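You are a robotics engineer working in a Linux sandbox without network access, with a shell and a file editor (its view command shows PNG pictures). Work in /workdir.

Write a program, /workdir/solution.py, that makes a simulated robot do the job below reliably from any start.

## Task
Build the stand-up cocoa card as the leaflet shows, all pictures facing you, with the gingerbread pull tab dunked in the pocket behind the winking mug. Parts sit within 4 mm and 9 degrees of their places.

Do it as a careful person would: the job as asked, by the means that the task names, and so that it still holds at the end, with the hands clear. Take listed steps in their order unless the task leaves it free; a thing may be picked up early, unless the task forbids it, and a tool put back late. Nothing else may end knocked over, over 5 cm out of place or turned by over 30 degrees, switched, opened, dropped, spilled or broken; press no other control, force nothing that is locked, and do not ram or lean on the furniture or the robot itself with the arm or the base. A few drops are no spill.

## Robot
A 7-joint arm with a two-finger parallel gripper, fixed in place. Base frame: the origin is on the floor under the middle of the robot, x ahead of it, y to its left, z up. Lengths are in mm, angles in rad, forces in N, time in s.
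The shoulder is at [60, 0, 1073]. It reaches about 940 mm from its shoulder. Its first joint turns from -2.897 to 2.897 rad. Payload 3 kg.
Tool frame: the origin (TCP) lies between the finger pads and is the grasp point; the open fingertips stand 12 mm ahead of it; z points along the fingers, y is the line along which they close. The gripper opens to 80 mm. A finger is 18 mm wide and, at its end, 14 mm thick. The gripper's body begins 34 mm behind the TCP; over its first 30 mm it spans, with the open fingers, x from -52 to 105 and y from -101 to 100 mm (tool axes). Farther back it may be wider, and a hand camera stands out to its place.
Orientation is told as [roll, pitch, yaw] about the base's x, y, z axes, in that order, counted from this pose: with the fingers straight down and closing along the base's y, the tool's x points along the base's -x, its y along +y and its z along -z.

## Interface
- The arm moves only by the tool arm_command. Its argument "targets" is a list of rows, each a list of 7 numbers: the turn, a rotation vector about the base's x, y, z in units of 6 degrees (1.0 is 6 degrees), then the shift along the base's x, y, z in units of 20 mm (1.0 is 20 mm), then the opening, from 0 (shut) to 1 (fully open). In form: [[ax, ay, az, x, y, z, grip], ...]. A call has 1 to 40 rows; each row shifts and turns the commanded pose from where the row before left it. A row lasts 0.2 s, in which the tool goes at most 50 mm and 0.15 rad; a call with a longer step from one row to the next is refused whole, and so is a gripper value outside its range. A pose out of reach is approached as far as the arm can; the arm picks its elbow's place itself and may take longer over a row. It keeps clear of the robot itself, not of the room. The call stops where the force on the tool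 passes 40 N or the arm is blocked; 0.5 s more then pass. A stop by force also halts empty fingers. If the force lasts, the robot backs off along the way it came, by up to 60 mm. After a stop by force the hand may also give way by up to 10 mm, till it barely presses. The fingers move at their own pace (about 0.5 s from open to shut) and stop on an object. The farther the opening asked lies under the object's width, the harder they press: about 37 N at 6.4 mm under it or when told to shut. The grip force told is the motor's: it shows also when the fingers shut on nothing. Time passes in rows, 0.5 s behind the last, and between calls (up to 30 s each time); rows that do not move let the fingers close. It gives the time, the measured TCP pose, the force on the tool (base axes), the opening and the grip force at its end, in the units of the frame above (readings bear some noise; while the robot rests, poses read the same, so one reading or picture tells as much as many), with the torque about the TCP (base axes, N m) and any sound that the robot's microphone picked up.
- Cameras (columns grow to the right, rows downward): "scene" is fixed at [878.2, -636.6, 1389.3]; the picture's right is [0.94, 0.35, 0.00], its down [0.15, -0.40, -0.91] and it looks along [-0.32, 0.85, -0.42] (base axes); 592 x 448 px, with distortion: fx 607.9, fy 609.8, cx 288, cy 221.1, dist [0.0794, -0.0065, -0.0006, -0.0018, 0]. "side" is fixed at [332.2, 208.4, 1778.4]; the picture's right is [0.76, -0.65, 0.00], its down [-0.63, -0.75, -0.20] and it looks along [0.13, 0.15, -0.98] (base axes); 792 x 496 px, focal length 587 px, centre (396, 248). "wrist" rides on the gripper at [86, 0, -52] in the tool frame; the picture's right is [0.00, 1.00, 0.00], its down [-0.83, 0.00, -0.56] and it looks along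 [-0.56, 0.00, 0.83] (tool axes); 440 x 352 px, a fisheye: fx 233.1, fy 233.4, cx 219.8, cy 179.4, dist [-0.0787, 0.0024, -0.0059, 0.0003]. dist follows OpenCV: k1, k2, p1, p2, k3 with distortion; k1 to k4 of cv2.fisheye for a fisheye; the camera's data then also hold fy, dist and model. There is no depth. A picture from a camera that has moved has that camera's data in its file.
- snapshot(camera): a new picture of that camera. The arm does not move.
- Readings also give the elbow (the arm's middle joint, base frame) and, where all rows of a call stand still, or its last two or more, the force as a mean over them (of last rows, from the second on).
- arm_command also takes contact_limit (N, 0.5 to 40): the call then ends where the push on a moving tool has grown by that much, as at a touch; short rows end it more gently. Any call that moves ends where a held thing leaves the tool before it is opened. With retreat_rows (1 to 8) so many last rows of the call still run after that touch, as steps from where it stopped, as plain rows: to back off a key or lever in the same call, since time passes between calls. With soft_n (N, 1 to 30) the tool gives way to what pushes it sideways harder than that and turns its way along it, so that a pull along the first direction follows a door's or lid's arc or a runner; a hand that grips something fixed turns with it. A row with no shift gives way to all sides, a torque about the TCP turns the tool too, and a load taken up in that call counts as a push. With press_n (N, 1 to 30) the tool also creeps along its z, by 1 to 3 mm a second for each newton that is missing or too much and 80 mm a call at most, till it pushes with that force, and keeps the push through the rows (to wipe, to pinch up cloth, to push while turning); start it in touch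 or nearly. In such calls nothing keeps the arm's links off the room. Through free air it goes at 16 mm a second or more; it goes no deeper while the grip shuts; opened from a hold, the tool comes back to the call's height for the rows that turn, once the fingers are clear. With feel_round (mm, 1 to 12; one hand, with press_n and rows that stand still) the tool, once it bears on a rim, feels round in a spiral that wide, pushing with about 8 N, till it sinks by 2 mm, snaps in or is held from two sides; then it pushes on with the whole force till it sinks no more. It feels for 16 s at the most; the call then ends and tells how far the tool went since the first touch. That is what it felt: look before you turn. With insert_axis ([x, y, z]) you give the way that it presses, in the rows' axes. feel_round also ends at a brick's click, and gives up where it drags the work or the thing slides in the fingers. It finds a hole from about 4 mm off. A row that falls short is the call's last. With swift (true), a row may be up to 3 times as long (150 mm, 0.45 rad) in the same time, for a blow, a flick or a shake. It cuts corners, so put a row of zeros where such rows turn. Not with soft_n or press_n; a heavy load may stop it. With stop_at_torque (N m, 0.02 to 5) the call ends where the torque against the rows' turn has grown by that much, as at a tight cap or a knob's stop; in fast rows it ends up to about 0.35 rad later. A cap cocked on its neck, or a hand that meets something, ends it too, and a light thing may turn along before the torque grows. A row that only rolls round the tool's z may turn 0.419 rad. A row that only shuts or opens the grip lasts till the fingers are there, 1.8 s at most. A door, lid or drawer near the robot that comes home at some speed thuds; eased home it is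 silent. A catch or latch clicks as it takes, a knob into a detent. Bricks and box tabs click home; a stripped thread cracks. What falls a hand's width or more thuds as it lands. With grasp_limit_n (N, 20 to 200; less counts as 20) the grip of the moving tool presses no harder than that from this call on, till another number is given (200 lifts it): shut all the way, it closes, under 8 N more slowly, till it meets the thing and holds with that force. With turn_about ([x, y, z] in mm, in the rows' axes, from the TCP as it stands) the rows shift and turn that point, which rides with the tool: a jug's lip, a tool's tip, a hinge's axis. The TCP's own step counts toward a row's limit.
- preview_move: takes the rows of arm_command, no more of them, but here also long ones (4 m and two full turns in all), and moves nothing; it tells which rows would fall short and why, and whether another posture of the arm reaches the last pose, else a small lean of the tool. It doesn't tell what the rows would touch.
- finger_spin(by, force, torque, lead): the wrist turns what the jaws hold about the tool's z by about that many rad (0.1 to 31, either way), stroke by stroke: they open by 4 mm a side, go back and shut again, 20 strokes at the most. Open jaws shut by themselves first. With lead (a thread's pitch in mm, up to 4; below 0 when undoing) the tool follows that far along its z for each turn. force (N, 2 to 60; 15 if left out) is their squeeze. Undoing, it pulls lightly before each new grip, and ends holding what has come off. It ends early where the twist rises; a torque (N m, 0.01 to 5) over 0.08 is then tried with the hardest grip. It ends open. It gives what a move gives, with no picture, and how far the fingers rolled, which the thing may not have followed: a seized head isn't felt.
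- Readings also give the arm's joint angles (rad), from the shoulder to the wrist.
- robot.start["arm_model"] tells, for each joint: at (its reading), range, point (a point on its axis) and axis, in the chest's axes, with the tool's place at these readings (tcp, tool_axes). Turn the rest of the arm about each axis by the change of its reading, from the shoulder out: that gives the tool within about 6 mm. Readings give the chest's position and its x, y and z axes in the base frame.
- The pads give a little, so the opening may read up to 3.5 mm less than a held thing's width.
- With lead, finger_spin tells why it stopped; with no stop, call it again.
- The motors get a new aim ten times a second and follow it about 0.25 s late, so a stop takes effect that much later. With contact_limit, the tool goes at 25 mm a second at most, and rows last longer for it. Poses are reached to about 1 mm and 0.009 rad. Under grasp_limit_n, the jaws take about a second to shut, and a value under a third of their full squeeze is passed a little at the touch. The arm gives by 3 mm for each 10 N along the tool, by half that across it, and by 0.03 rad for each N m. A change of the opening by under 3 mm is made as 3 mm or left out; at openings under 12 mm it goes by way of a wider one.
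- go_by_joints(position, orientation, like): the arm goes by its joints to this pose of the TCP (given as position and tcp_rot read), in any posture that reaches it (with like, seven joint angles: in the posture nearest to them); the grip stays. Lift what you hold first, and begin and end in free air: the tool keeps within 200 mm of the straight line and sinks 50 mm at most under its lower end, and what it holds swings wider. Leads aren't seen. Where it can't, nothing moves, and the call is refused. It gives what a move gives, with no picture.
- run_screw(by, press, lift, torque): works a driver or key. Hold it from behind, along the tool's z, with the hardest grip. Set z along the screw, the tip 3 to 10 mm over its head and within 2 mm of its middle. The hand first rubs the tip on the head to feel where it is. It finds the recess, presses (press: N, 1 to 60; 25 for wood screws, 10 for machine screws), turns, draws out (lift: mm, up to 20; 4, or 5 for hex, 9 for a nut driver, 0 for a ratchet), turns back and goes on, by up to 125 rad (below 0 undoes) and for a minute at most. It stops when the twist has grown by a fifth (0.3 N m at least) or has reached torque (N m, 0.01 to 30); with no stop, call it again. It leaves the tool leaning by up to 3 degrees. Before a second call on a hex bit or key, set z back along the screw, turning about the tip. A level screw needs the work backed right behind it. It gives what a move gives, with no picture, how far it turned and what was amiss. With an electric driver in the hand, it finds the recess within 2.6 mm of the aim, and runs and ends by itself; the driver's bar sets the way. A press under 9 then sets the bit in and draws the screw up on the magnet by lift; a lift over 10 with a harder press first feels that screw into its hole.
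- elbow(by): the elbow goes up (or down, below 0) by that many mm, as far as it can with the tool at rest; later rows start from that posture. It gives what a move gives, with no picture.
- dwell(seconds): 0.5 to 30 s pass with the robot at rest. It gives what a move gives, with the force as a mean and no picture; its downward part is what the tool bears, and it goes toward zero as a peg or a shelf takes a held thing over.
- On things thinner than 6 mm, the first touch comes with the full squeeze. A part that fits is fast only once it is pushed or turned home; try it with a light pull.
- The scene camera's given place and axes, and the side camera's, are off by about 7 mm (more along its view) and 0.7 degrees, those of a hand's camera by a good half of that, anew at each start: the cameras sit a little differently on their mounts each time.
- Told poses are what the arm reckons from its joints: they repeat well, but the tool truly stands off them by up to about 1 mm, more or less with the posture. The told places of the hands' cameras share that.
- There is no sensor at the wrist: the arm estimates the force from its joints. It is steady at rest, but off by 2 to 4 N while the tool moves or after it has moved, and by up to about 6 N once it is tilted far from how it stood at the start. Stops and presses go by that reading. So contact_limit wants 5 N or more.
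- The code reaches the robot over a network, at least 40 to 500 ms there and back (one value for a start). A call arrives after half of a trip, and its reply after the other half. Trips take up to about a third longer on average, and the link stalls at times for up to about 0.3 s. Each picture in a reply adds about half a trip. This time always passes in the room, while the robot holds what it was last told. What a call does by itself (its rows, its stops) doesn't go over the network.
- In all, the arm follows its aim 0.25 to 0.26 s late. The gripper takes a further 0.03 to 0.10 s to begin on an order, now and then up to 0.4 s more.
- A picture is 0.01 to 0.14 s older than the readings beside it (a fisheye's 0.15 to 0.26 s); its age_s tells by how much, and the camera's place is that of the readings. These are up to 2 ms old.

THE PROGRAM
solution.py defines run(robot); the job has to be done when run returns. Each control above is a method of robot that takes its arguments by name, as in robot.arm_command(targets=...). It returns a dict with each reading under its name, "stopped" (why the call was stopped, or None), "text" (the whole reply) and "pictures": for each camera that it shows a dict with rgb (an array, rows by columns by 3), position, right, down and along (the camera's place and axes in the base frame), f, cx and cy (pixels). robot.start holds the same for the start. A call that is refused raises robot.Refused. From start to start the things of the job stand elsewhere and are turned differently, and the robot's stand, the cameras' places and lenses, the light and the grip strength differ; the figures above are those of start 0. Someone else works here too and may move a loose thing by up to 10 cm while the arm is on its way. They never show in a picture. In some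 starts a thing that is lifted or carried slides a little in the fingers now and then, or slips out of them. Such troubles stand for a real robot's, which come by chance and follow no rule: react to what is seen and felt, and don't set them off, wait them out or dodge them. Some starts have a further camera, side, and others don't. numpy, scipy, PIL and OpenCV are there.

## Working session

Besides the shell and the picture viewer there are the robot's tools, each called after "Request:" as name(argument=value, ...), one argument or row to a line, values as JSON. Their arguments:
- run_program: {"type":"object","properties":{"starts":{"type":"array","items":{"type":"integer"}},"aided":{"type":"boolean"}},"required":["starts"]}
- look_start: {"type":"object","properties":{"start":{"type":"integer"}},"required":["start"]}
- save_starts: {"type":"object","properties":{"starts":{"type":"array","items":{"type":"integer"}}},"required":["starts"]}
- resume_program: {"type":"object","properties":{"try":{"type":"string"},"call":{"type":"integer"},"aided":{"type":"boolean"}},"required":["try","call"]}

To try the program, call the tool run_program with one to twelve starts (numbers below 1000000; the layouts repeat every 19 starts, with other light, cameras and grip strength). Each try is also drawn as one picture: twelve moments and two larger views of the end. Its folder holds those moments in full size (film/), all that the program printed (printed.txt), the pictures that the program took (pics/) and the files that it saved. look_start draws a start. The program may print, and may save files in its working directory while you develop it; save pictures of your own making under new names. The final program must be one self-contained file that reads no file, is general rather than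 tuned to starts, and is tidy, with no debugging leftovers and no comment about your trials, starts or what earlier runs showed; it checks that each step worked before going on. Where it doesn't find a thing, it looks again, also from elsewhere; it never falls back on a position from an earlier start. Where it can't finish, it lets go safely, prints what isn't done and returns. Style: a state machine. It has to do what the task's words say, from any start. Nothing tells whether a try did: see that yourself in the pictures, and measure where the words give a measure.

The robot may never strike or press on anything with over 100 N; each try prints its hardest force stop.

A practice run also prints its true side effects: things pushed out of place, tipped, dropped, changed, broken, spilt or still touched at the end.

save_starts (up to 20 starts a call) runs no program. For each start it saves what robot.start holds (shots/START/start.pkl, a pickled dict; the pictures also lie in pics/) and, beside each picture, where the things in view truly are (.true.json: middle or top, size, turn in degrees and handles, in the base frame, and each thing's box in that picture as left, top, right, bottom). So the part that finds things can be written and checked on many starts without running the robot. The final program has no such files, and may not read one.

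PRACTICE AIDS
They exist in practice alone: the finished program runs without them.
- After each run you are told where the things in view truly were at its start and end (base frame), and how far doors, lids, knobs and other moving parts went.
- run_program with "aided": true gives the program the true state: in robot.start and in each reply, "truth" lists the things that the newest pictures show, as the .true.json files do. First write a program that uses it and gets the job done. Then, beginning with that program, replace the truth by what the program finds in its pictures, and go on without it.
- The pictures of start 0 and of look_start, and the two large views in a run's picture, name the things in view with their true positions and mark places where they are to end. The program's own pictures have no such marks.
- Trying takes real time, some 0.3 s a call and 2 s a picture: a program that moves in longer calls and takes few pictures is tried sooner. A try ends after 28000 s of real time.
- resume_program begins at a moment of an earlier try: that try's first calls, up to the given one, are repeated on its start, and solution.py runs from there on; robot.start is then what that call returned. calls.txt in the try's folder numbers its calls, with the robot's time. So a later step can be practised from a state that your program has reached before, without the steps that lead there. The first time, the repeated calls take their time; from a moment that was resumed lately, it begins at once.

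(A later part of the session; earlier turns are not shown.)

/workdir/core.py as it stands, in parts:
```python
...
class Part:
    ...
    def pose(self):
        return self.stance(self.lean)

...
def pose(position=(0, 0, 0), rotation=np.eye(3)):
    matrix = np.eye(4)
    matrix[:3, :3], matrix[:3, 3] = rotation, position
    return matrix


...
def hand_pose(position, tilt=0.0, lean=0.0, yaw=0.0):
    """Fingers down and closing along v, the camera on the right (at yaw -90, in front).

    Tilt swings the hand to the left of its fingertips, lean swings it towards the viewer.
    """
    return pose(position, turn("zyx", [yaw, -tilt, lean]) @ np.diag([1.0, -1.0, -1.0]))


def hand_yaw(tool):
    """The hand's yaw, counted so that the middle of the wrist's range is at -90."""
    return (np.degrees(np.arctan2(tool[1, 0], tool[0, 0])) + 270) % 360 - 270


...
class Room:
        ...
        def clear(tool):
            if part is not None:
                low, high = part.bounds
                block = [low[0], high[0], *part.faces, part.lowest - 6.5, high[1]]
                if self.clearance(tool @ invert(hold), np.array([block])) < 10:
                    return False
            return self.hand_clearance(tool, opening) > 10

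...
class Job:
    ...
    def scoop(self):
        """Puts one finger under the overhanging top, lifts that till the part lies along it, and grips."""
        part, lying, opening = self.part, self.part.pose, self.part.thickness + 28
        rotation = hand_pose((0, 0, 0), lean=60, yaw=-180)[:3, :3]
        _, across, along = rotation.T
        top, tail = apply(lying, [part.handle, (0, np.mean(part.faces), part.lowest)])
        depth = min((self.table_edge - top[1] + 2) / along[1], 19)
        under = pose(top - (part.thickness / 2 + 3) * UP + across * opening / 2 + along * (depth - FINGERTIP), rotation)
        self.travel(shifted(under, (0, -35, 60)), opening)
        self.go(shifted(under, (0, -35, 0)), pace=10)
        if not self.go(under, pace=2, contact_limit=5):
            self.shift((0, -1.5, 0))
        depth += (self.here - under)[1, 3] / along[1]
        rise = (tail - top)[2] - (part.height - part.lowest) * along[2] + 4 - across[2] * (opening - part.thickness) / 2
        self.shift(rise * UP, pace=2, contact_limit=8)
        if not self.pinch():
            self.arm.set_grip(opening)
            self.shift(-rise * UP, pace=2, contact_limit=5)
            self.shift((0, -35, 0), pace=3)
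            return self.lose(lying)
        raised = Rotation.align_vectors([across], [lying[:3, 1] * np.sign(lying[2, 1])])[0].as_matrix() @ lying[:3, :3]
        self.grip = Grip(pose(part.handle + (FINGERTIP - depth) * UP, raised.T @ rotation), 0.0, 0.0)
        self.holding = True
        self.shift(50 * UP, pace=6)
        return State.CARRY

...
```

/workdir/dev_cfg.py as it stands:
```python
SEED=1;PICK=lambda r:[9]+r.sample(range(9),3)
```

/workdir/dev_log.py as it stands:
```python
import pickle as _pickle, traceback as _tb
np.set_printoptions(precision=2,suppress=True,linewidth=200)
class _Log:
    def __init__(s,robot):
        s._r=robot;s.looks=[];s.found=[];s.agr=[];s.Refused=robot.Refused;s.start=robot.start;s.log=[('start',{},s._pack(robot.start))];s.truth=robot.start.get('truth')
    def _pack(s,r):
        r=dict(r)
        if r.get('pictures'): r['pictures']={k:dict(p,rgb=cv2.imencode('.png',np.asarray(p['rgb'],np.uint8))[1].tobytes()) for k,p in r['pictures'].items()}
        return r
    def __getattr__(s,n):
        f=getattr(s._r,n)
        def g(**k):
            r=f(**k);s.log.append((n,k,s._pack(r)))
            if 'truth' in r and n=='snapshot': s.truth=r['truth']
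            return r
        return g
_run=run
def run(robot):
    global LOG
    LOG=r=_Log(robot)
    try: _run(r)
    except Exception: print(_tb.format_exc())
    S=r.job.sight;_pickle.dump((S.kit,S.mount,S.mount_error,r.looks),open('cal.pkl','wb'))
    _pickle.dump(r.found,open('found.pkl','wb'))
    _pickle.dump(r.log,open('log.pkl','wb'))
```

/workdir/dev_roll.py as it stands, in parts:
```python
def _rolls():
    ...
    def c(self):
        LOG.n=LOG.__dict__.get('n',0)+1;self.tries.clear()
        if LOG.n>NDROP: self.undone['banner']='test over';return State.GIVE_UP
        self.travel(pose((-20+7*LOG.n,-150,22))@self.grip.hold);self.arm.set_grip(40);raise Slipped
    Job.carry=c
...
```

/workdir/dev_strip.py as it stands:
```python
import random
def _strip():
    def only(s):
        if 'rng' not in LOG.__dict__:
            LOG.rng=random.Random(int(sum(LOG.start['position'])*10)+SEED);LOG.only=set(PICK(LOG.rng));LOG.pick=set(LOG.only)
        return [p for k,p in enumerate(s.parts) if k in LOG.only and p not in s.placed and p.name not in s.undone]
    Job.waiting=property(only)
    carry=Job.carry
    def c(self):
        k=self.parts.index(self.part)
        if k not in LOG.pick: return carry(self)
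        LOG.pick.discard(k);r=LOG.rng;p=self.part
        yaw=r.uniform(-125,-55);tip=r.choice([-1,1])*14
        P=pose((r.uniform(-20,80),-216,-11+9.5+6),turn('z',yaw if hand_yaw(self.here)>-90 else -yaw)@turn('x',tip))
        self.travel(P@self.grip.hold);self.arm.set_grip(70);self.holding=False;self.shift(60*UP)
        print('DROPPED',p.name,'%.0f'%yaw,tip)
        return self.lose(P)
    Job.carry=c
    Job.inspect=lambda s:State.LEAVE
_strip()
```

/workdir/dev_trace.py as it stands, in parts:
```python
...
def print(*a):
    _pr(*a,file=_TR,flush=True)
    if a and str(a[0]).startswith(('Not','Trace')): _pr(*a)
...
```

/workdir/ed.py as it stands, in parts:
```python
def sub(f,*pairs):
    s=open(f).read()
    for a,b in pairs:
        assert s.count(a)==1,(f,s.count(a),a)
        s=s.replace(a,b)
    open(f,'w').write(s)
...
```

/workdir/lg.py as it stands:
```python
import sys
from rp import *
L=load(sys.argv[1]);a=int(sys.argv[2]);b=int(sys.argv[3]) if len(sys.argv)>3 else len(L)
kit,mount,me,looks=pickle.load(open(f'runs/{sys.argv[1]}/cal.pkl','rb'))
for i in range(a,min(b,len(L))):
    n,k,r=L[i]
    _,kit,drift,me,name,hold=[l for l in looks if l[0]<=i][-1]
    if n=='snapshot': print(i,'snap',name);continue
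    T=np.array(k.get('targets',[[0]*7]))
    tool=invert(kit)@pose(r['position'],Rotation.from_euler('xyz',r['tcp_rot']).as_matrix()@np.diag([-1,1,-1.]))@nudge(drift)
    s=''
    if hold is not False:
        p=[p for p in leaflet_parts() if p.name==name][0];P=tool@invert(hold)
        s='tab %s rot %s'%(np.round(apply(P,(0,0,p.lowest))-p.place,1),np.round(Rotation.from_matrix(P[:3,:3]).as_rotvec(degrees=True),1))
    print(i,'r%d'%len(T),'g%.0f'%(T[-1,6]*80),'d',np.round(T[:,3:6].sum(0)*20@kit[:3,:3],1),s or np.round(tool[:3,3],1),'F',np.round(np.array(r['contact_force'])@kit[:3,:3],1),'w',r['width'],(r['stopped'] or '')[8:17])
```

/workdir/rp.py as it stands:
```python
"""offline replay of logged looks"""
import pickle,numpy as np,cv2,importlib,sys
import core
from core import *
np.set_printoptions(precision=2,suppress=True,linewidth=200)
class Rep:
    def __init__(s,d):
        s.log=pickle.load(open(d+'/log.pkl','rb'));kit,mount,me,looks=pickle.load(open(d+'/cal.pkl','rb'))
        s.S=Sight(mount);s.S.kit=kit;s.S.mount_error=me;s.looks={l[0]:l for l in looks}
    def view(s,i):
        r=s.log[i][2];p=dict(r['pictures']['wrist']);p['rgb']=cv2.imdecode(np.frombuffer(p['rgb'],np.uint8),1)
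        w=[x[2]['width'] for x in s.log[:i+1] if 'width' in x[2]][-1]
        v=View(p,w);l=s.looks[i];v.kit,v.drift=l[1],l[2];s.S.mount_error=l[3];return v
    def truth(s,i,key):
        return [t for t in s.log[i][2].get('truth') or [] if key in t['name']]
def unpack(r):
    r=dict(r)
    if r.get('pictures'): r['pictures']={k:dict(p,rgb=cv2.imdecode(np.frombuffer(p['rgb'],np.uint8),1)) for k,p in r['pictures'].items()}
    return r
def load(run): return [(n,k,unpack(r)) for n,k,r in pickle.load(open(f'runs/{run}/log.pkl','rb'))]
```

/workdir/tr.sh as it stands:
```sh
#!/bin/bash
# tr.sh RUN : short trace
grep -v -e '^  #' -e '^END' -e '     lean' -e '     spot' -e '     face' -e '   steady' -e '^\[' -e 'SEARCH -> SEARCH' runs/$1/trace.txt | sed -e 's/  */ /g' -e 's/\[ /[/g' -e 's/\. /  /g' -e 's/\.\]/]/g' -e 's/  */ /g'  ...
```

```bash
cd /workdir && python3 lg.py 053_start12 664 673; python3 lg.py 053_start12 699 706; echo; python3 lg.py 053_start0 515 525; echo;  python3 lg.py 053_start0 190 197; python3 - <<'E'
import pickle
L=pickle.load(open('runs/053_start12/log.pkl','rb'))
for i in (669,704,705): print(i,L[i][2]['finger_force'],L[i][2]['stopped'],L[i][2]['text'][-160:].replace('\n',' | '))
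for i in (663,698):
    print([ (t['centre'],t.get('size'),t['foot_top_z']) for t in L[i][2]['truth'] if 'wink' in t['name']])
E
grep -h -e 'SCOOPED.* 3.1 ' -e 'winking mug SCOOP' -e 'winking mug CARRY' runs/0[2-4]*/trace.txt | cut -c1-100; grep -n -A22 "^def hand_blocks" src/c_geom.py; grep -n "FINGERTIP" src/c_geom.py
```

```text
664 r10 g36 d [ 19.3 -61.8   0. ] [  57.7 -275.2  117.8] F [-0.4  0.4 -0.2] w 36.1 
665 r3 g36 d [  0.    0.  -58.5] [  58.  -275.2   59.9] F [-1.2  0.1 -1.4] w 36.1 
666 r6 g36 d [  0.   0. -60.] [  57.6 -274.9    0.1] F [-0.9  0.8  0. ] w 36.1 
667 r18 g36 d [-0. 35.  0.] [  57.8 -240.3   -0.3] F [ 1.1 -1.1 -0.8] w 36.5 
668 r10 g36 d [ 0.  -0.  19.6] [  57.7 -239.9   19.7] F [ 0.5 -0.1 -2.1] w 36.1 
669 r4 g0 d [0. 0. 0.] [  57.6 -243.    19.7] F [ 0.8 -4.8 -0.5] w 6.1 
670 r4 g36 d [0. 0. 0.] [  57.4 -243.2   19.8] F [ 0.6  1.1 -1.3] w 35.7 
671 r10 g36 d [  0.   -0.  -19.6] [  57.2 -240.1   12.4] F [-0.6  0.7 -1.2] w 35.7 in row 6:
672 r12 g36 d [  0. -35.   0.] [  57.8 -275.1   12.8] F [-0.2  1.9 -0.1] w 35.7 
699 r10 g36 d [ 17.8 -63.7   0. ] [  56.3 -276.2  118.6] F [ 0.   1.4 -0.2] w 36.5 
700 r3 g36 d [  0.    0.  -58.5] [  55.9 -276.2   59.8] F [-0.2  1.2 -1. ] w 36.5 
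701 r6 g36 d [  0.   0. -60.] [  55.7 -276.1    0.4] F [ 1.   1.1 -0.2] w 36.5 
702 r18 g36 d [-0. 35.  0.] [  56.  -240.8   -0.2] F [ 0.4  0.5 -0.2] w 36.5 
703 r10 g36 d [ 0.  -0.  19.7] [  55.6 -241.1   20.3] F [ 0.4  0.9 -0.7] w 36.5 
704 r4 g0 d [0. 0. 0.] [  56.  -242.1   19.6] F [-0.1 -1.8  0.6] w 6.5 
705 r9 g0 d [ 0. -0. 50.] [  56.2 -241.    70.3] F [ 0.5  0.9 -0.9] w 5.7 

515 r10 g36 d [ 14.9 -63.4  -0. ] [  95.9 -276.2  118.1] F [ 0.9 -0.6  1.1] w 36.0 
516 r3 g36 d [  0.    0.  -58.6] [  95.7 -275.7   59.1] F [ 1.3 -0.4  2. ] w 36.0 
517 r6 g36 d [  0.   0. -60.] [  95.1 -276.4   -0.1] F [ 2.3 -0.8  1.7] w 36.0 
518 r18 g36 d [ 0. 35.  0.] [  95.4 -241.7   -0.9] F [ 2.7 -1.8  1.8] w 36.3 
519 r10 g36 d [ 0.  -0.  19.2] [  95.9 -240.1   18.6] F [ 2.3 -0.8  1.9] w 36.0 
520 r4 g0 d [0. 0. 0.] [  95.6 -242.8   17.3] F [ 2.9 -5.6  0.4] w 8.1 
521 r9 g0 d [ 0. -0. 50.] [  95.5 -241.5   68.6] F [ 2.1 -0.8  0.6] w 7.8 
522 r2 g0 d [ 0. -0. 10.] [  95.7 -241.3   78.7] F [ 1.7 -1.1  1.1] w 7.8 
523 r17 g0 d [-20.  64.   0.] [  74.9 -176.6   78.5] F [ 1.1 -0.2  1.5] w 7.8 
524 r15 g0 d [-19.9  63.6  -0. ] [  55.  -113.6   78.6] F [ 1.1 -0.6 -0.3] w 7.8 

190 r26 g20 d [  0.    0.  -50.2] [  52.2 -224.9    4.1] F [ 0.7 -0.3  1.2] w 19.8 in row 23
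191 r2 g20 d [-0.3 -0.9 -2.4] [  52.6 -226.4    4. ] F [ 1.4 -0.1  6.5] w 19.8 
192 r14 g20 d [-0.   0.5  0. ] [  52.6 -226.9    3.8] F [ 0.9 -2.3 10.5] w 19.8 
193 r14 g20 d [0.4 0.4 0. ] [  53.  -226.3    3.9] F [ 1.9 -0.8  5.5] w 19.8 
194 r14 g20 d [0.7 0.  0. ] [  52.6 -226.9    4.3] F [-0.1 -1.3  0.5] w 19.8 in row 2:
195 r4 g20 d [-0.  0. 20.] [  53.7 -226.1   24.4] F [ 1.4  0.6 -0.3] w 19.8 
196 r4 g20 d [-0.   0.  77.9] [  53.3 -226.3  101.9] F [1.1 0.1 0.7] w 19.8 
669 23.6 None  -2.269] | chest position: [-0.0, -0.1, 1073.0] | chest axes: [[1.0, 0.0, 0.0001], [0.0, 1.0, 0.0001], [-0.0001, -0.0001, 1.0]] | stops so far: 3, the hardest at 40 N
704 23.8 None 's z of: [3.491, -2.269] | chest position: [0.1, 0.0, 1073.0] | chest axes: [[1.0, 0.0, 0.0], [0.0, 1.0, 0.0], [0.0, 0.0, 1.0]] | stops so far: 3, the hardest at 40 N
705 22.3 None  [3.491, -2.618] | chest position: [0.1, -0.1, 1073.0] | chest axes: [[1.0, 0.0, 0.0], [0.0, 1.0, 0.0001], [0.0, -0.0001, 1.0]] | stops so far: 3, the hardest at 40 N
[([406.0, 208.0, 734.0], [50.0, 9.0, 58.0], [730.0, 739.0])]
[([404.0, 207.0, 734.0], [50.0, 9.0, 58.0], [730.0, 739.0])]
! #290 winking mug CARRY -> SEARCH [  -7. -115.   86.]
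! #273 winking mug CARRY -> SEARCH [-120. -114.   87.]
! #312 winking mug CARRY -> SEARCH [-167. -115.   86.]
SCOOPED [-0.3  3.1 39.5] [-0.03 -0.   -1.  ] w 7.8
! #493 winking mug CARRY -> SEARCH [-197. -114.   75.]
! #669 winking mug CARRY -> SEARCH [-166. -114.   86.]
! #914 winking mug SCOOP -> SEARCH [  -3. -275.   -4.]
SCOOPED [-0.3  3.1 39.2] [ 0.08 -0.   -1.  ] w 8.0
! #655 winking mug CARRY -> SEARCH [ 54.  18. 135.]
! #286 winking mug CARRY -> SEARCH [ -21. -113.   85.]
! #472 winking mug CARRY -> SEARCH [  33. -113.   75.]
SCOOPED [-0.3  3.1 40.2] [-0.05 -0.   -1.  ] w 7.8
67:def hand_blocks(opening):
68-    """Blocks round the fingers, the body and the camera's housing, in the tool's frame."""
69-    half = opening / 2
70-    fingers = []
71-    for x, inner, outer, back, front in ((9, 0, 14, -7, 12), (10, 0, 20, -14, -7),
72-                                         (11, 8, 26, -34, -14)):
73-        fingers += [(-x, x, half + inner, half + outer, back, front),
74-                    (-x, x, -half - outer, -half - inner, back, front)]
75-    body = [(-32, 32, -101, 101, -100, -34), (-52, 0, -40, 40, -130, -34)]
76-    return np.array(fingers + body + [(30, 108, -25, 25, -100, -34)], float)
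77-
78-
79-def grown(blocks, by):
80-    return np.reshape(blocks, (-1, 6)) + np.tile([-by, by], 3)
81-
82-
83-def hidden(points, eye, blocks):
84-    """Which points have one of the blocks between them and the eye."""
85-    way = eye - points
86-    way[np.abs(way) < 1e-9] = 1e-9
87-    near = (blocks[None, :, 0::2] - points[:, None]) / way[:, None]
88-    far = (blocks[None, :, 1::2] - points[:, None]) / way[:, None]
89-    enters, leaves = np.minimum(near, far).max(axis=2), np.maximum(near, far).min(axis=2)
7:FINGERTIP = 11.3    # how far the fingertips stand ahead of the tool's origin
8:FINGERTIPS = np.array([(x, y, FINGERTIP) for x in (-9, 9) for y in (-14, 14)])  # their corners, shut
63:    corners = FINGERTIPS @ rotation.T
```

```bash
cd /workdir && python3 lg.py 053_start12 240 245;echo; python3 lg.py 053_start12 136 141; echo; python3 lg.py 053_start7 512 518; for d in 053_start0 053_start7 053_start12; do grep -A3 SCOOPED runs/$d/trace.txt | grep -e SCOOPED -e HELD | sed 's/.*HELD/   HELD/' | tr '\n' ' ' | sed 's/SCOOPED/\nSCOOPED/g' | sed 's/  */ /g'; done
```

```text
240 r3 g30 d [  0.    0.  -54.2] [  62.6 -275.7   57. ] F [-0.6  1.   0.2] w 30.0 
241 r6 g30 d [  0.   0. -60.] [  62.8 -275.4   -3.1] F [-0.4  0.6 -1.7] w 30.0 
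242 r18 g30 d [-0. 35.  0.] [  63.6 -242.4   -3.1] F [-1.  -0.4 -0.4] w 30.0 in row 18
243 r1 g30 d [ 0.  -1.5  0. ] [  63.  -243.8   -3.3] F [-1.1  0.8 -0.7] w 30.0 
244 r9 g30 d [ 0.   0.  16.3] [  62.9 -243.8   13.5] F [-0.9 -0.8 -1.7] w 30.0 

136 r3 g30 d [  0.    0.  -42.7] [  58.7 -276.2   57.1] F [-1.1  1.  -0.8] w 30.4 
137 r6 g30 d [  0.   0. -60.] [  58.5 -275.8   -2.9] F [-0.5  0.8 -0.2] w 30.4 
138 r18 g30 d [-0. 35.  0.] [  58.5 -242.4   -3. ] F [-0.6 -3.   0.5] w 30.4 
139 r6 g30 d [ 0. -0. 11.] [  58.2 -242.     7.3] F [-0.7 -3.5 -3.4] w 31.2 
140 r4 g0 d [0. 0. 0.] [  58.9 -239.9    9.2] F [-0.7 -1.4  3. ] w 1.9 

512 r3 g36 d [  0.    0.  -58.4] [   2.3 -277.4   59.6] F [-1.6  2.6  0.3] w 36.0 
513 r6 g36 d [  0.   0. -60.] [   1.6 -277.3   -0.8] F [-3.   2.2 -0.3] w 36.0 
514 r18 g36 d [-0. 35.  0.] [   2.2 -244.2    0.2] F [-3.5 -0.8 -0.6] w 36.0 in row 18
515 r1 g36 d [-0.  -1.5  0. ] [   1.5 -246.    -0.2] F [-2.8  0.9 -0.2] w 36.0 
516 r10 g36 d [-0.   0.  18.2] [   1.6 -246.    18. ] F [-2.7  2.8 -1.7] w 36.0 
517 r4 g0 d [0. 0. 0.] [   1.7 -245.5   18.8] F [-3.   3.2  1.7] w 8.0 

SCOOPED [-0.8 0. 31.8] [-0.06 0. -1. ] w 1.6 HELD true-est [-2.1 0.2 -3.5] yaw 0 tilt 3 
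SCOOPED [ 0. 0. 34.2] [ 0. -0. -1.] w 1.6 HELD true-est [-2.9 0. -1.5] yaw 0 tilt 0 
SCOOPED [-0.4 0. 42.1] [-0.02 -0. -1. ] w 1.6 HELD true-est [ 2.6 0. -0.6] yaw 0 tilt 1 
SCOOPED [-0.3 3.1 40.2] [ 0.13 0. -0.99] w 7.8 HELD true-est [-0.7 2.5 -3.2] yaw 0 tilt 4 
SCOOPED [-3.8 0. 41.6] [-0.08 0. -1. ] w 1.2 HELD true-est [ 0.2 -0.2 -2.3] yaw 0 tilt 1 
SCOOPED [-5. 0. 43.] [-0.04 -0. -1. ] w 1.6 HELD true-est [ 1.7 -0.2 -4.2] yaw 0 tilt 1 
SCOOPED [-1.6 0. 48.4] [-0.12 0. -0.99] w 2.4 HELD true-est [ 2.3 -0.2 -2.1] yaw 0 tilt 1 
SCOOPED [-0.3 3.1 45.8] [ 0.06 0. -1. ] w 8.0 HELD true-est [-0.4 1.9 1.9] yaw 0 tilt 2 
SCOOPED [ 0. 0. 27.3] [ 0.09 -0. -1. ] w 1.5 HELD true-est [-3.2 -0.1 -5.7] yaw 0 tilt 1 
SCOOPED [-3.8 0. 38.3] [-0.01 -0. -1. ] w 1.5 HELD true-est [-2.5 0.8 -9.5] yaw 1 tilt 2 
SCOOPED [-1.6 0. 47.8] [ 0.15 -0. -0.99] w 2.3 HELD true-est [-3.5 -0.7 -2.8] yaw 0 tilt 2 
```

```bash
cd /workdir && python3 - <<'E'
from ed import *
sub('src/h_job.py',
('''        depth = min((self.table_edge - top[1] + 2) / along[1], 19)
''','''        depth = min((self.table_edge - top[1] + 2) / along[1], 28 if part.pocket else 19)   # onto its thick part
'''))
sub('dev_strip.py',
("LOG.pick.discard(k);r=LOG.rng;p=self.part","LOG.n=LOG.__dict__.get('n',0)+1;self.tries.clear()\n        if LOG.n%REP==0: LOG.pick.discard(k)\n        r=LOG.rng;p=self.part"),
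("tip=r.choice([-1,1])*14","tip=r.choice(TIPS)*14"),
("-216,","r.choice(VS),"),
("yaw if hand_yaw(self.here)>-90 else -yaw","yaw if hand_yaw(pose()@self.grip.hold)>-90 else -yaw"))
E
echo 'SEED=2;PICK=lambda r:[9];REP=3;TIPS=[-1];VS=[-216,-170]' > dev_cfg.py; python3 build.py dev_trace.py dev_log.py dev_cfg.py dev_strip.py; python3 -c "
from core import *
print(hand_yaw(hand_pose((0,0,0))))"
```

```text
0.0
```

Request:
run_program(
  starts=[12,7,14],
  aided=true,
)

```text
start 12: the program ran to its end; ended at 2089 s after 869 calls; force stops 0; side effects: none; picture: runs/054_start12/film.png
truly, at the start (base frame, mm): gingerbread man cutout middle [622.0, 99.0, 764.0], turned -45.0 degrees; tree biscuit cutout middle [595.0, 218.0, 767.0], turned -45.0 degrees; gingerbread girl cutout middle [548.0, 173.0, 766.0], turned -45.0 degrees; candy cane cutout middle [702.0, 111.0, 773.0], turned -45.0 degrees; snowflake cup cutout middle [275.0, 446.0, 770.0], turned -45.0 degrees; marshmallow cup cutout middle [183.0, 538.0, 770.0], turned -45.0 degrees; candy cane cutout middle [583.0, 138.0, 773.0], turned -45.0 degrees; cream topped mug cutout middle [340.0, 494.0, 777.0], turned -45.0 degrees; dotted mug cutout middle [234.0, 600.0, 773.0], turned -45.0 degrees; winking mug cutout middle [292.0, 549.0, 773.0], turned -45.0 degrees; speech bubble cutout middle [668.0, 145.0, 784.0], turned -45.0 degrees; gingerbread pull tab middle [629.0, 181.0, 784.0], turned -45.0 degrees; snowflake backdrop middle [362.0, 617.0, 795.0], turned -45.0 degrees; folded greeting banner middle [704.0, 237.0, 773.0], turned -45.0 degrees
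truly, at the end (base frame, mm): gingerbread man cutout middle [623.0, 100.0, 764.0], turned -45.0 degrees; tree biscuit cutout middle [595.0, 219.0, 767.0], turned -45.0 degrees; gingerbread girl cutout middle [549.0, 174.0, 766.0], turned -45.0 degrees; candy cane cutout middle [702.0, 112.0, 773.0], turned -45.0 degrees; snowflake cup cutout middle [276.0, 446.0, 770.0], turned -45.0 degrees; marshmallow cup cutout middle [184.0, 538.0, 770.0], turned -45.0 degrees; candy cane cutout middle [584.0, 139.0, 773.0], turned -45.0 degrees; cream topped mug cutout middle [341.0, 494.0, 777.0], turned -45.0 degrees; dotted mug cutout middle [234.0, 600.0, 773.0], turned -45.0 degrees; winking mug cutout middle [574.0, 389.0, 802.0], turned -45.0 degrees; speech bubble cutout middle [669.0, 146.0, 784.0], turned -45.0 degrees; gingerbread pull tab middle [629.0, 181.0, 784.0], turned -45.0 degrees; snowflake backdrop middle [364.0, 619.0, 795.0], turned -45.0 degrees; folded greeting banner middle [704.0, 238.0, 773.0], turned -45.0 degrees; green project board middle [495.0, 382.0, 755.0], turned -45.0 degrees; stepped card base middle [523.0, 411.0, 762.0], turned -45.0 degrees

start 7: the program ran to its end; ended at 1218 s after 498 calls; force stops 2, the hardest at 40 N; side effects: none; picture: runs/054_start7/film.png
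truly, at the start (base frame, mm): gingerbread man cutout middle [728.0, 134.0, 764.0], turned -45.0 degrees; tree biscuit cutout middle [701.0, 254.0, 767.0], turned -45.0 degrees; gingerbread girl cutout middle [654.0, 209.0, 766.0], turned -45.0 degrees; candy cane cutout middle [808.0, 147.0, 773.0], turned -45.0 degrees; snowflake cup cutout middle [382.0, 481.0, 770.0], turned -45.0 degrees; marshmallow cup cutout middle [289.0, 573.0, 770.0], turned -45.0 degrees; candy cane cutout middle [689.0, 174.0, 773.0], turned -45.0 degrees; cream topped mug cutout middle [447.0, 529.0, 777.0], turned -45.0 degrees; dotted mug cutout middle [340.0, 636.0, 773.0], turned -45.0 degrees; winking mug cutout middle [398.0, 584.0, 773.0], turned -45.0 degrees; speech bubble cutout middle [774.0, 180.0, 784.0], turned -45.0 degrees; gingerbread pull tab middle [735.0, 216.0, 784.0], turned -45.0 degrees; snowflake backdrop middle [468.0, 652.0, 795.0], turned -45.0 degrees; folded greeting banner middle [810.0, 272.0, 773.0], turned -45.0 degrees; green project board middle [601.0, 417.0, 755.0], turned -45.0 degrees; stepped card base middle [629.0, 445.0, 762.0], turned -45.0 degrees
truly, at the end (base frame, mm): gingerbread man cutout middle [729.0, 135.0, 764.0], turned -45.0 degrees; tree biscuit cutout middle [702.0, 255.0, 767.0], turned -45.0 degrees; gingerbread girl cutout middle [655.0, 210.0, 766.0], turned -45.0 degrees; candy cane cutout middle [809.0, 148.0, 773.0], turned -45.0 degrees; snowflake cup cutout middle [383.0, 482.0, 770.0], turned -45.0 degrees; marshmallow cup cutout middle [290.0, 574.0, 770.0], turned -45.0 degrees; candy cane cutout middle [690.0, 175.0, 773.0], turned -45.0 degrees; cream topped mug cutout middle [448.0, 530.0, 777.0], turned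 -45.0 degrees; dotted mug cutout middle [341.0, 637.0, 773.0], turned -45.0 degrees; winking mug cutout middle [470.0, 282.0, 734.0], turned 136.0 degrees; speech bubble cutout middle [775.0, 181.0, 784.0], turned -45.0 degrees; gingerbread pull tab middle [735.0, 217.0, 784.0], turned -45.0 degrees; snowflake backdrop middle [471.0, 655.0, 795.0], turned -45.0 degrees; folded greeting banner middle [810.0, 273.0, 773.0], turned -45.0 degrees; green project board middle [602.0, 418.0, 755.0], turned -45.0 degrees; stepped card base middle [630.0, 446.0, 762.0], turned -45.0 degrees
Not done: the winking mug (picking up the winking mug didn't work in 24 tries).

start 14: the program ran to its end; ended at 651 s after 338 calls; force stops 1, the hardest at 92 N; side effects: none; picture: runs/054_start14/film.png
truly, at the start (base frame, mm): gingerbread man cutout middle [658.0, 64.0, 764.0], turned -45.0 degrees; tree biscuit cutout middle [630.0, 183.0, 767.0], turned -45.0 degrees; gingerbread girl cutout middle [583.0, 138.0, 766.0], turned -45.0 degrees; candy cane cutout middle [737.0, 76.0, 773.0], turned -45.0 degrees; snowflake cup cutout middle [311.0, 410.0, 770.0], turned -45.0 degrees; marshmallow cup cutout middle [219.0, 503.0, 770.0], turned -45.0 degrees; candy cane cutout middle [618.0, 103.0, 773.0], turned -45.0 degrees; cream topped mug cutout middle [376.0, 459.0, 777.0], turned -45.0 degrees; dotted mug cutout middle [270.0, 565.0, 773.0], turned -45.0 degrees; winking mug cutout middle [327.0, 513.0, 773.0], turned -45.0 degrees; speech bubble cutout middle [704.0, 110.0, 784.0], turned -45.0 degrees; gingerbread pull tab middle [665.0, 146.0, 784.0], turned -45.0 degrees; snowflake backdrop middle [397.0, 581.0, 795.0], turned -45.0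 degrees; folded greeting banner middle [739.0, 202.0, 773.0], turned -45.0 degrees; green project board middle [530.0, 346.0, 755.0], turned -45.0 degrees; stepped card base middle [559.0, 375.0, 762.0], turned -45.0 degrees
truly, at the end (base frame, mm): gingerbread man cutout middle [658.0, 64.0, 764.0], turned -45.0 degrees; tree biscuit cutout middle [630.0, 183.0, 767.0], turned -45.0 degrees; gingerbread girl cutout middle [584.0, 138.0, 766.0], turned -45.0 degrees; candy cane cutout middle [737.0, 76.0, 773.0], turned -45.0 degrees; snowflake cup cutout middle [311.0, 411.0, 770.0], turned -45.0 degrees; marshmallow cup cutout middle [219.0, 503.0, 770.0], turned -45.0 degrees; candy cane cutout middle [619.0, 103.0, 773.0], turned -45.0 degrees; cream topped mug cutout middle [376.0, 459.0, 777.0], turned -45.0 degrees; dotted mug cutout middle [270.0, 565.0, 773.0], turned -45.0 degrees; winking mug cutout middle [402.0, 212.0, 734.0], turned 134.0 degrees; speech bubble cutout middle [704.0, 110.0, 784.0], turned -45.0 degrees; gingerbread pull tab middle [664.0, 145.0, 784.0], turned -45.0 degrees; snowflake backdrop middle [401.0, 585.0, 795.0], turned -45.0 degrees; folded greeting banner middle [739.0, 202.0, 773.0], turned -45.0 degrees; green project board middle [531.0, 347.0, 755.0], turned -45.0 degrees; stepped card base middle [559.0, 375.0, 762.0], turned -45.0 degrees
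Traceback (most recent call last):
  File "solution.py", line 2165, in run
    try: _run(r)
         ~~~~^^^
  File "solution.py", line 2062, in run
    Job(robot).run()
    ~~~~~~~~~~~~~~^^
  File "solution.py", line 2056, in run
    state = self.step(state)
  File "solution.py", line 2126, in st
    r=step(self,s);g=self.grip
  File "solution.py", line 2036, in step
    return getattr(self, state.name.lower())()
           ~~~~~~~~~~~~~~~~~~~~~~~~~~~~~~~~~^^
  File "solution.py", line 1925, in search
    self.table_edge = find_table_edge(self.sight, over_table, middle[0]) if spot[1] < -125 else None
                      ~~~~~~~~~~~~~~~^^^^^^^^^^^^^^^^^^^^^^^^^^^^^^^^^^^
  File "solution.py", line 969, in find_table_edge
    step = np.percentile(steps, 60, axis=0)
IndexError: index -1 is out of bounds for axis 0 with size 0
```

```bash
cd /workdir && for d in runs/054_*; do echo "== $d"; ./tr.sh ${d#runs/} | grep -v -e TOOK -e STROKE | awk '/^FOUND/{last=$0;n++;next} {if(last!=""){print n" x "last;last="";n=0};print}' | cut -c1-135; grep HELD $d/trace.txt | tail -1; done
```

```text
== runs/054_start12
DROPPED winking mug -62 -14
! #46 winking mug CARRY -> SEARCH [19 -167 98]
6 x FOUND #151 1.94 [54 -226 -3] up [-0 -1 0.02] [-1.3 1.6 -4.5] yaw -180 tilt 90
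! #151 winking mug SEARCH -> SCOOP [33 -212 119]
! #161 winking mug SCOOP -> SEARCH [52 -278 -1]
2 x FOUND #187 1.98 [53 -226 -3] up [0.02 -1 0.02] [-0.7 1.5 -4.6] yaw -179 tilt 90
! #187 winking mug SEARCH -> SCOOP [31 -213 119]
! #197 winking mug SCOOP -> SEARCH [51 -277 -1]
3 x FOUND #240 1.52 [53 -232 -3] up [0.02 -1 0.03] [-1.3 2.1 -4.6] yaw -179 tilt 90
! #240 winking mug SEARCH -> SCOOP [32 -212 118]
SCOOPED [-0.3 3.1 35.8] [-0.02 -0 -1 ] w 8.0
DROPPED winking mug -110 -14
! #253 winking mug CARRY -> SEARCH [43 -220 98]
3 x FOUND #301 1.78 [55 -229 -3] up [-0.07 -1 0.03] [-0.5 1.7 -4.6] yaw 176 tilt 90
! #301 winking mug SEARCH -> SCOOP [34 -213 118]
! #311 winking mug SCOOP -> SEARCH [49 -277 -2]
2 x FOUND #337 1.88 [56 -227 -3] up [-0 -1 0.03] [-1 2.3 -4.7] yaw -180 tilt 90
! #337 winking mug SEARCH -> SCOOP [35 -212 118]
! #347 winking mug SCOOP -> SEARCH [53 -277 -2]
1 x FOUND #356 1.96 [56 -226 -3] up [0.01 -1 0.03] [2.9 0.8 -4.5] yaw -179 tilt 90
! #356 winking mug SEARCH -> SCOOP [78 -213 118]
! #367 winking mug SCOOP -> SEARCH [55 -278 -1]
1 x FOUND #376 1.93 [55 -227 -3] up [-0.01 -1 0.03] [2.3 1 -4.6] yaw -180 tilt 90
! #376 winking mug SEARCH -> SCOOP [79 -215 119]
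! #387 winking mug SCOOP -> SEARCH [53 -278 -1]
1 x FOUND #396 1.91 [55 -227 -2] up [-0.01 -1 0.03] [2.7 0.8 -4.8] yaw -180 tilt 90
! #396 winking mug SEARCH -> SCOOP [76 -215 119]
SCOOPED [-0.3 3.1 41 ] [0.01 0 -1 ] w 8.0
DROPPED winking mug -94 -14
! #409 winking mug CARRY -> SEARCH [83 -170 104]
7 x FOUND #529 1.85 [48 -228 -2] up [0.01 -1 0.02] [-1 2.5 -4.8] yaw -179 tilt 90
! #529 winking mug SEARCH -> SCOOP [27 -212 118]
! #539 winking mug SCOOP -> SEARCH [44 -277 -1]
2 x FOUND #568 1.90 [49 -227 -3] up [0.03 -1 0.02] [2.5 0.9 -4.6] yaw -178 tilt 90
! #568 winking mug SEARCH -> SCOOP [74 -213 118]
! #579 winking mug SCOOP -> SEARCH [48 -278 -1]
1 x FOUND #588 1.92 [49 -227 -3] up [0 -1 0.02] [3.3 0.7 -4.6] yaw -180 tilt 90
! #588 winking mug SEARCH -> SCOOP [71 -214 119]
! #599 winking mug SCOOP -> SEARCH [46 -278 -1]
1 x FOUND #608 1.91 [49 -227 -3] up [-0.01 -1 0.02] [3.1 0.7 -4.5] yaw -180 tilt 90
! #608 winking mug SEARCH -> SCOOP [70 -214 119]
! #619 winking mug SCOOP -> SEARCH [46 -278 -0]
1 x FOUND #628 1.93 [49 -227 -3] up [-0 -1 0.03] [3.2 1.1 -4.5] yaw -180 tilt 90
! #628 winking mug SEARCH -> SCOOP [70 -214 119]
! #639 winking mug SCOOP -> SEARCH [47 -278 -0]
1 x FOUND #648 1.91 [48 -227 -3] up [-0.02 -1 0.02] [2.4 1.2 -4.7] yaw 179 tilt 90
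! #648 winking mug SEARCH -> SCOOP [70 -214 118]
! #659 winking mug SCOOP -> SEARCH [44 -278 -1]
1 x FOUND #668 1.88 [48 -227 -3] up [-0.01 -1 0.03] [2.4 1.1 -4.5] yaw 179 tilt 90
! #668 winking mug SEARCH -> SCOOP [69 -213 118]
! #679 winking mug SCOOP -> SEARCH [46 -278 -2]
2 x FOUND #705 1.91 [50 -227 -3] up [-0.01 -1 0.02] [3.6 1.3 -4.7] yaw 179 tilt 90
! #705 winking mug SEARCH -> SCOOP [73 -213 118]
! #716 winking mug SCOOP -> SEARCH [47 -278 -1]
2 x FOUND #744 1.77 [51 -228 -3] up [-0.02 -1 0.02] [2.7 1 -4.5] yaw 179 tilt 90
! #744 winking mug SEARCH -> SCOOP [73 -215 119]
! #755 winking mug SCOOP -> SEARCH [47 -278 -2]
2 x FOUND #781 1.86 [52 -227 -3] up [-0 -1 0.03] [2.7 1.3 -4.7] yaw -180 tilt 90
! #781 winking mug SEARCH -> SCOOP [75 -213 118]
! #792 winking mug SCOOP -> SEARCH [49 -278 -1]
1 x FOUND #801 1.97 [52 -227 -3] up [-0.01 -1 0.02] [3.5 1.4 -4.6] yaw -180 tilt 90
! #801 winking mug SEARCH -> SCOOP [74 -214 119]
SCOOPED [-0.3 3.1 42 ] [0.01 -0 -1 ] w 8.0
 push left 12.1 STOP at [0.8 0.6]
 feel left 9.2 
 push left 10.4 STOP at [0.2 -6.4]
! #824 winking mug PUT -> PUT [57 19 102]
 push left 9.5 STOP at [-0.3 -0.1]
 feel left 6.3 
 push left 8.4 STOP at [-1.7 -6.7]
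! #834 winking mug PUT -> PUT [56 19 102]
 push left 9.7 STOP at [-0.5 -1.6]
 feel left 7.6 
 push left 7.6 STOP at [-0.8 -8.1]
! #843 winking mug PUT -> PUT [56 18 100]
 push left 9.3 STOP at [-0.3 1.9]
 feel left 9.0 
 push left 9.5 STOP at [-1.4 -4.7]
! #852 winking mug PUT -> PUT [54 18 101]
 push left 9.1 STOP at [1.6 0.5]
 feel left 0.3 
  #853 t2054 [0.86 0.87] [ 53.2  17.7 101. ] HELD true-est [-3.6  2.6  0.4] yaw 0 tilt 3
== runs/054_start14
DROPPED winking mug -70 -14
! #46 winking mug CARRY -> SEARCH [44 -164 98]
3 x FOUND #91 2.93 [-1 -156 8] up [-0.36 -0.93 0 ] [3.1 1.2 -3.7] yaw 159 tilt 90
! stopped #97  changed by
1 x FOUND #107 2.94 [-0 -156 8] up [-0.36 -0.93 0 ] [-0.9 2.3 -3.7] yaw 159 tilt 90
! stopped #115  passed its limit at 92 N 
8 x FOUND #255 1.80 [4 -228 -3] up [0.04 -1 0.01] [2.9 1 -3.7] yaw -178 tilt 90
! #255 winking mug SEARCH -> SCOOP [26 -212 118]
! #266 winking mug SCOOP -> SEARCH [2 -278 -2]
1 x FOUND #275 1.81 [4 -227 -3] up [-0.01 -1 0.02] [3.1 1 -3.7] yaw 179 tilt 90
! #275 winking mug SEARCH -> SCOOP [26 -213 119]
! #286 winking mug SCOOP -> SEARCH [1 -278 -1]
1 x FOUND #295 1.82 [4 -227 -2] up [-0.01 -1 0.02] [3.4 1.9 -3.9] yaw 179 tilt 90
! #295 winking mug SEARCH -> SCOOP [26 -213 119]
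! #306 winking mug SCOOP -> SEARCH [1 -282 1]
1 x FOUND #315 1.84 [4 -227 -3] up [-0 -1 0.02] [3.5 1.2 -3.7] yaw 179 tilt 90
! #315 winking mug SEARCH -> SCOOP [25 -213 119]
! #326 winking mug SCOOP -> SEARCH [-1 -302 -1]
1 x FOUND #338 2.05 [4 -226 -4] up [-0.01 -1 0.01] [0.7 -1.7 -2.4] yaw 179 tilt 90
Traceback (most recent call last):
 File "solution.py", line 2165, in run
 try: _run(r)
 ~~~~^^^
 File "solution.py", line 2062, in run
 Job(robot).run()
 ~~~~~~~~~~~~~~^^
 File "solution.py", line 2056, in run
 state = self.step(state)
 File "solution.py", line 2126, in st
 r=step(self,s);g=self.grip
 File "solution.py", line 2036, in step
 return getattr(self, state.name.lower())()
 ~~~~~~~~~~~~~~~~~~~~~~~~~~~~~~~~~^^
 File "solution.py", line 1925, in search
 self.table_edge = find_table_edge(self.sight, over_table, middle[0]) if spot[1] < -125 else None
 ~~~~~~~~~~~~~~~^^^^^^^^^^^^^^^^^^^^^^^^^^^^^^^^^^^
 File "solution.py", line 969, in find_table_edge
 step = np.percentile(steps, 60, axis=0)
IndexError: index -1 is out of bounds for axis 0 with size 0

== runs/054_start7
! #43 winking mug CARRY -> SEARCH [-85 -134 116]
5 x FOUND #129 2.84 [1 -214 -1] up [0 -0.99 -0.13] [-0.1 1.6 -3.2] yaw -180 tilt 98
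! stopped #135  passed its limit at 40 N 
4 x FOUND #197 1.95 [1 -227 -3] up [-0 -1 0.02] [-0.5 0.5 -4.2] yaw -180 tilt 90
! #197 winking mug SEARCH -> SCOOP [-18 -213 119]
! #207 winking mug SCOOP -> SEARCH [-1 -278 -2]
3 x FOUND #251 1.92 [2 -227 -3] up [0.01 -1 0.02] [-0.6 0.9 -4.2] yaw -179 tilt 90
! #251 winking mug SEARCH -> SCOOP [-18 -213 118]
! #261 winking mug SCOOP -> SEARCH [0 -278 -2]
1 x FOUND #270 1.94 [2 -227 -3] up [0.01 -1 0.02] [2.3 -0.7 -4.4] yaw -179 tilt 90
! #270 winking mug SEARCH -> SCOOP [24 -215 119]
! #281 winking mug SCOOP -> SEARCH [-1 -280 -2]
1 x FOUND #290 1.94 [2 -227 -3] up [0 -1 0.02] [2.1 -0.7 -4.4] yaw -180 tilt 90
! #290 winking mug SEARCH -> SCOOP [23 -214 118]
! #301 winking mug SCOOP -> SEARCH [-1 -280 -1]
1 x FOUND #310 1.89 [1 -227 -3] up [-0.02 -1 0.02] [2.9 -0.4 -4.3] yaw 179 tilt 90
! #310 winking mug SEARCH -> SCOOP [24 -215 118]
! #321 winking mug SCOOP -> SEARCH [-1 -280 -2]
1 x FOUND #330 1.94 [1 -227 -3] up [0 -1 0.02] [2.5 -0.8 -4.4] yaw -180 tilt 90
! #330 winking mug SEARCH -> SCOOP [23 -215 119]
! #341 winking mug SCOOP -> SEARCH [-0 -280 -1]
1 x FOUND #350 1.96 [1 -227 -3] up [-0.01 -1 0.02] [2 -0.8 -4.2] yaw -180 tilt 90
! #350 winking mug SEARCH -> SCOOP [23 -215 119]
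! #361 winking mug SCOOP -> SEARCH [-1 -281 -2]
1 x FOUND #370 1.93 [1 -227 -3] up [-0 -1 0.02] [1.6 -0.6 -4.3] yaw -180 tilt 90
! #370 winking mug SEARCH -> SCOOP [24 -215 119]
! #381 winking mug SCOOP -> SEARCH [-0 -280 -2]
1 x FOUND #390 1.95 [1 -227 -3] up [0.01 -1 0.02] [2.3 0 -4.3] yaw -179 tilt 90
! #390 winking mug SEARCH -> SCOOP [23 -214 118]
! #401 winking mug SCOOP -> SEARCH [-0 -280 -2]
2 x FOUND #427 1.91 [2 -228 -3] up [-0 -1 0.02] [1.8 -0.4 -4.3] yaw -180 tilt 90
! #427 winking mug SEARCH -> SCOOP [21 -213 119]
! #438 winking mug SCOOP -> SEARCH [-1 -280 -1]
1 x FOUND #447 1.96 [1 -227 -3] up [-0.03 -1 0.02] [2.3 -0.6 -4.3] yaw 178 tilt 90
! #447 winking mug SEARCH -> SCOOP [23 -214 119]
! #458 winking mug SCOOP -> SEARCH [-4 -280 -3]
1 x FOUND #467 1.92 [2 -227 -3] up [0.01 -1 0.02] [2.9 -0.5 -4.3] yaw -179 tilt 90
! #467 winking mug SEARCH -> SCOOP [23 -214 116]
! #478 winking mug SCOOP -> SEARCH [0 -282 -4]
1 x FOUND #487 1.91 [2 -227 -3] up [0 -1 0.02] [1.9 -0.4 -4.3] yaw -180 tilt 90
! #495 winking mug SEARCH -> GIVE_UP [-7 -201 28]
Not done: the winking mug (picking up the winking mug didn't work in 24 tries).
```

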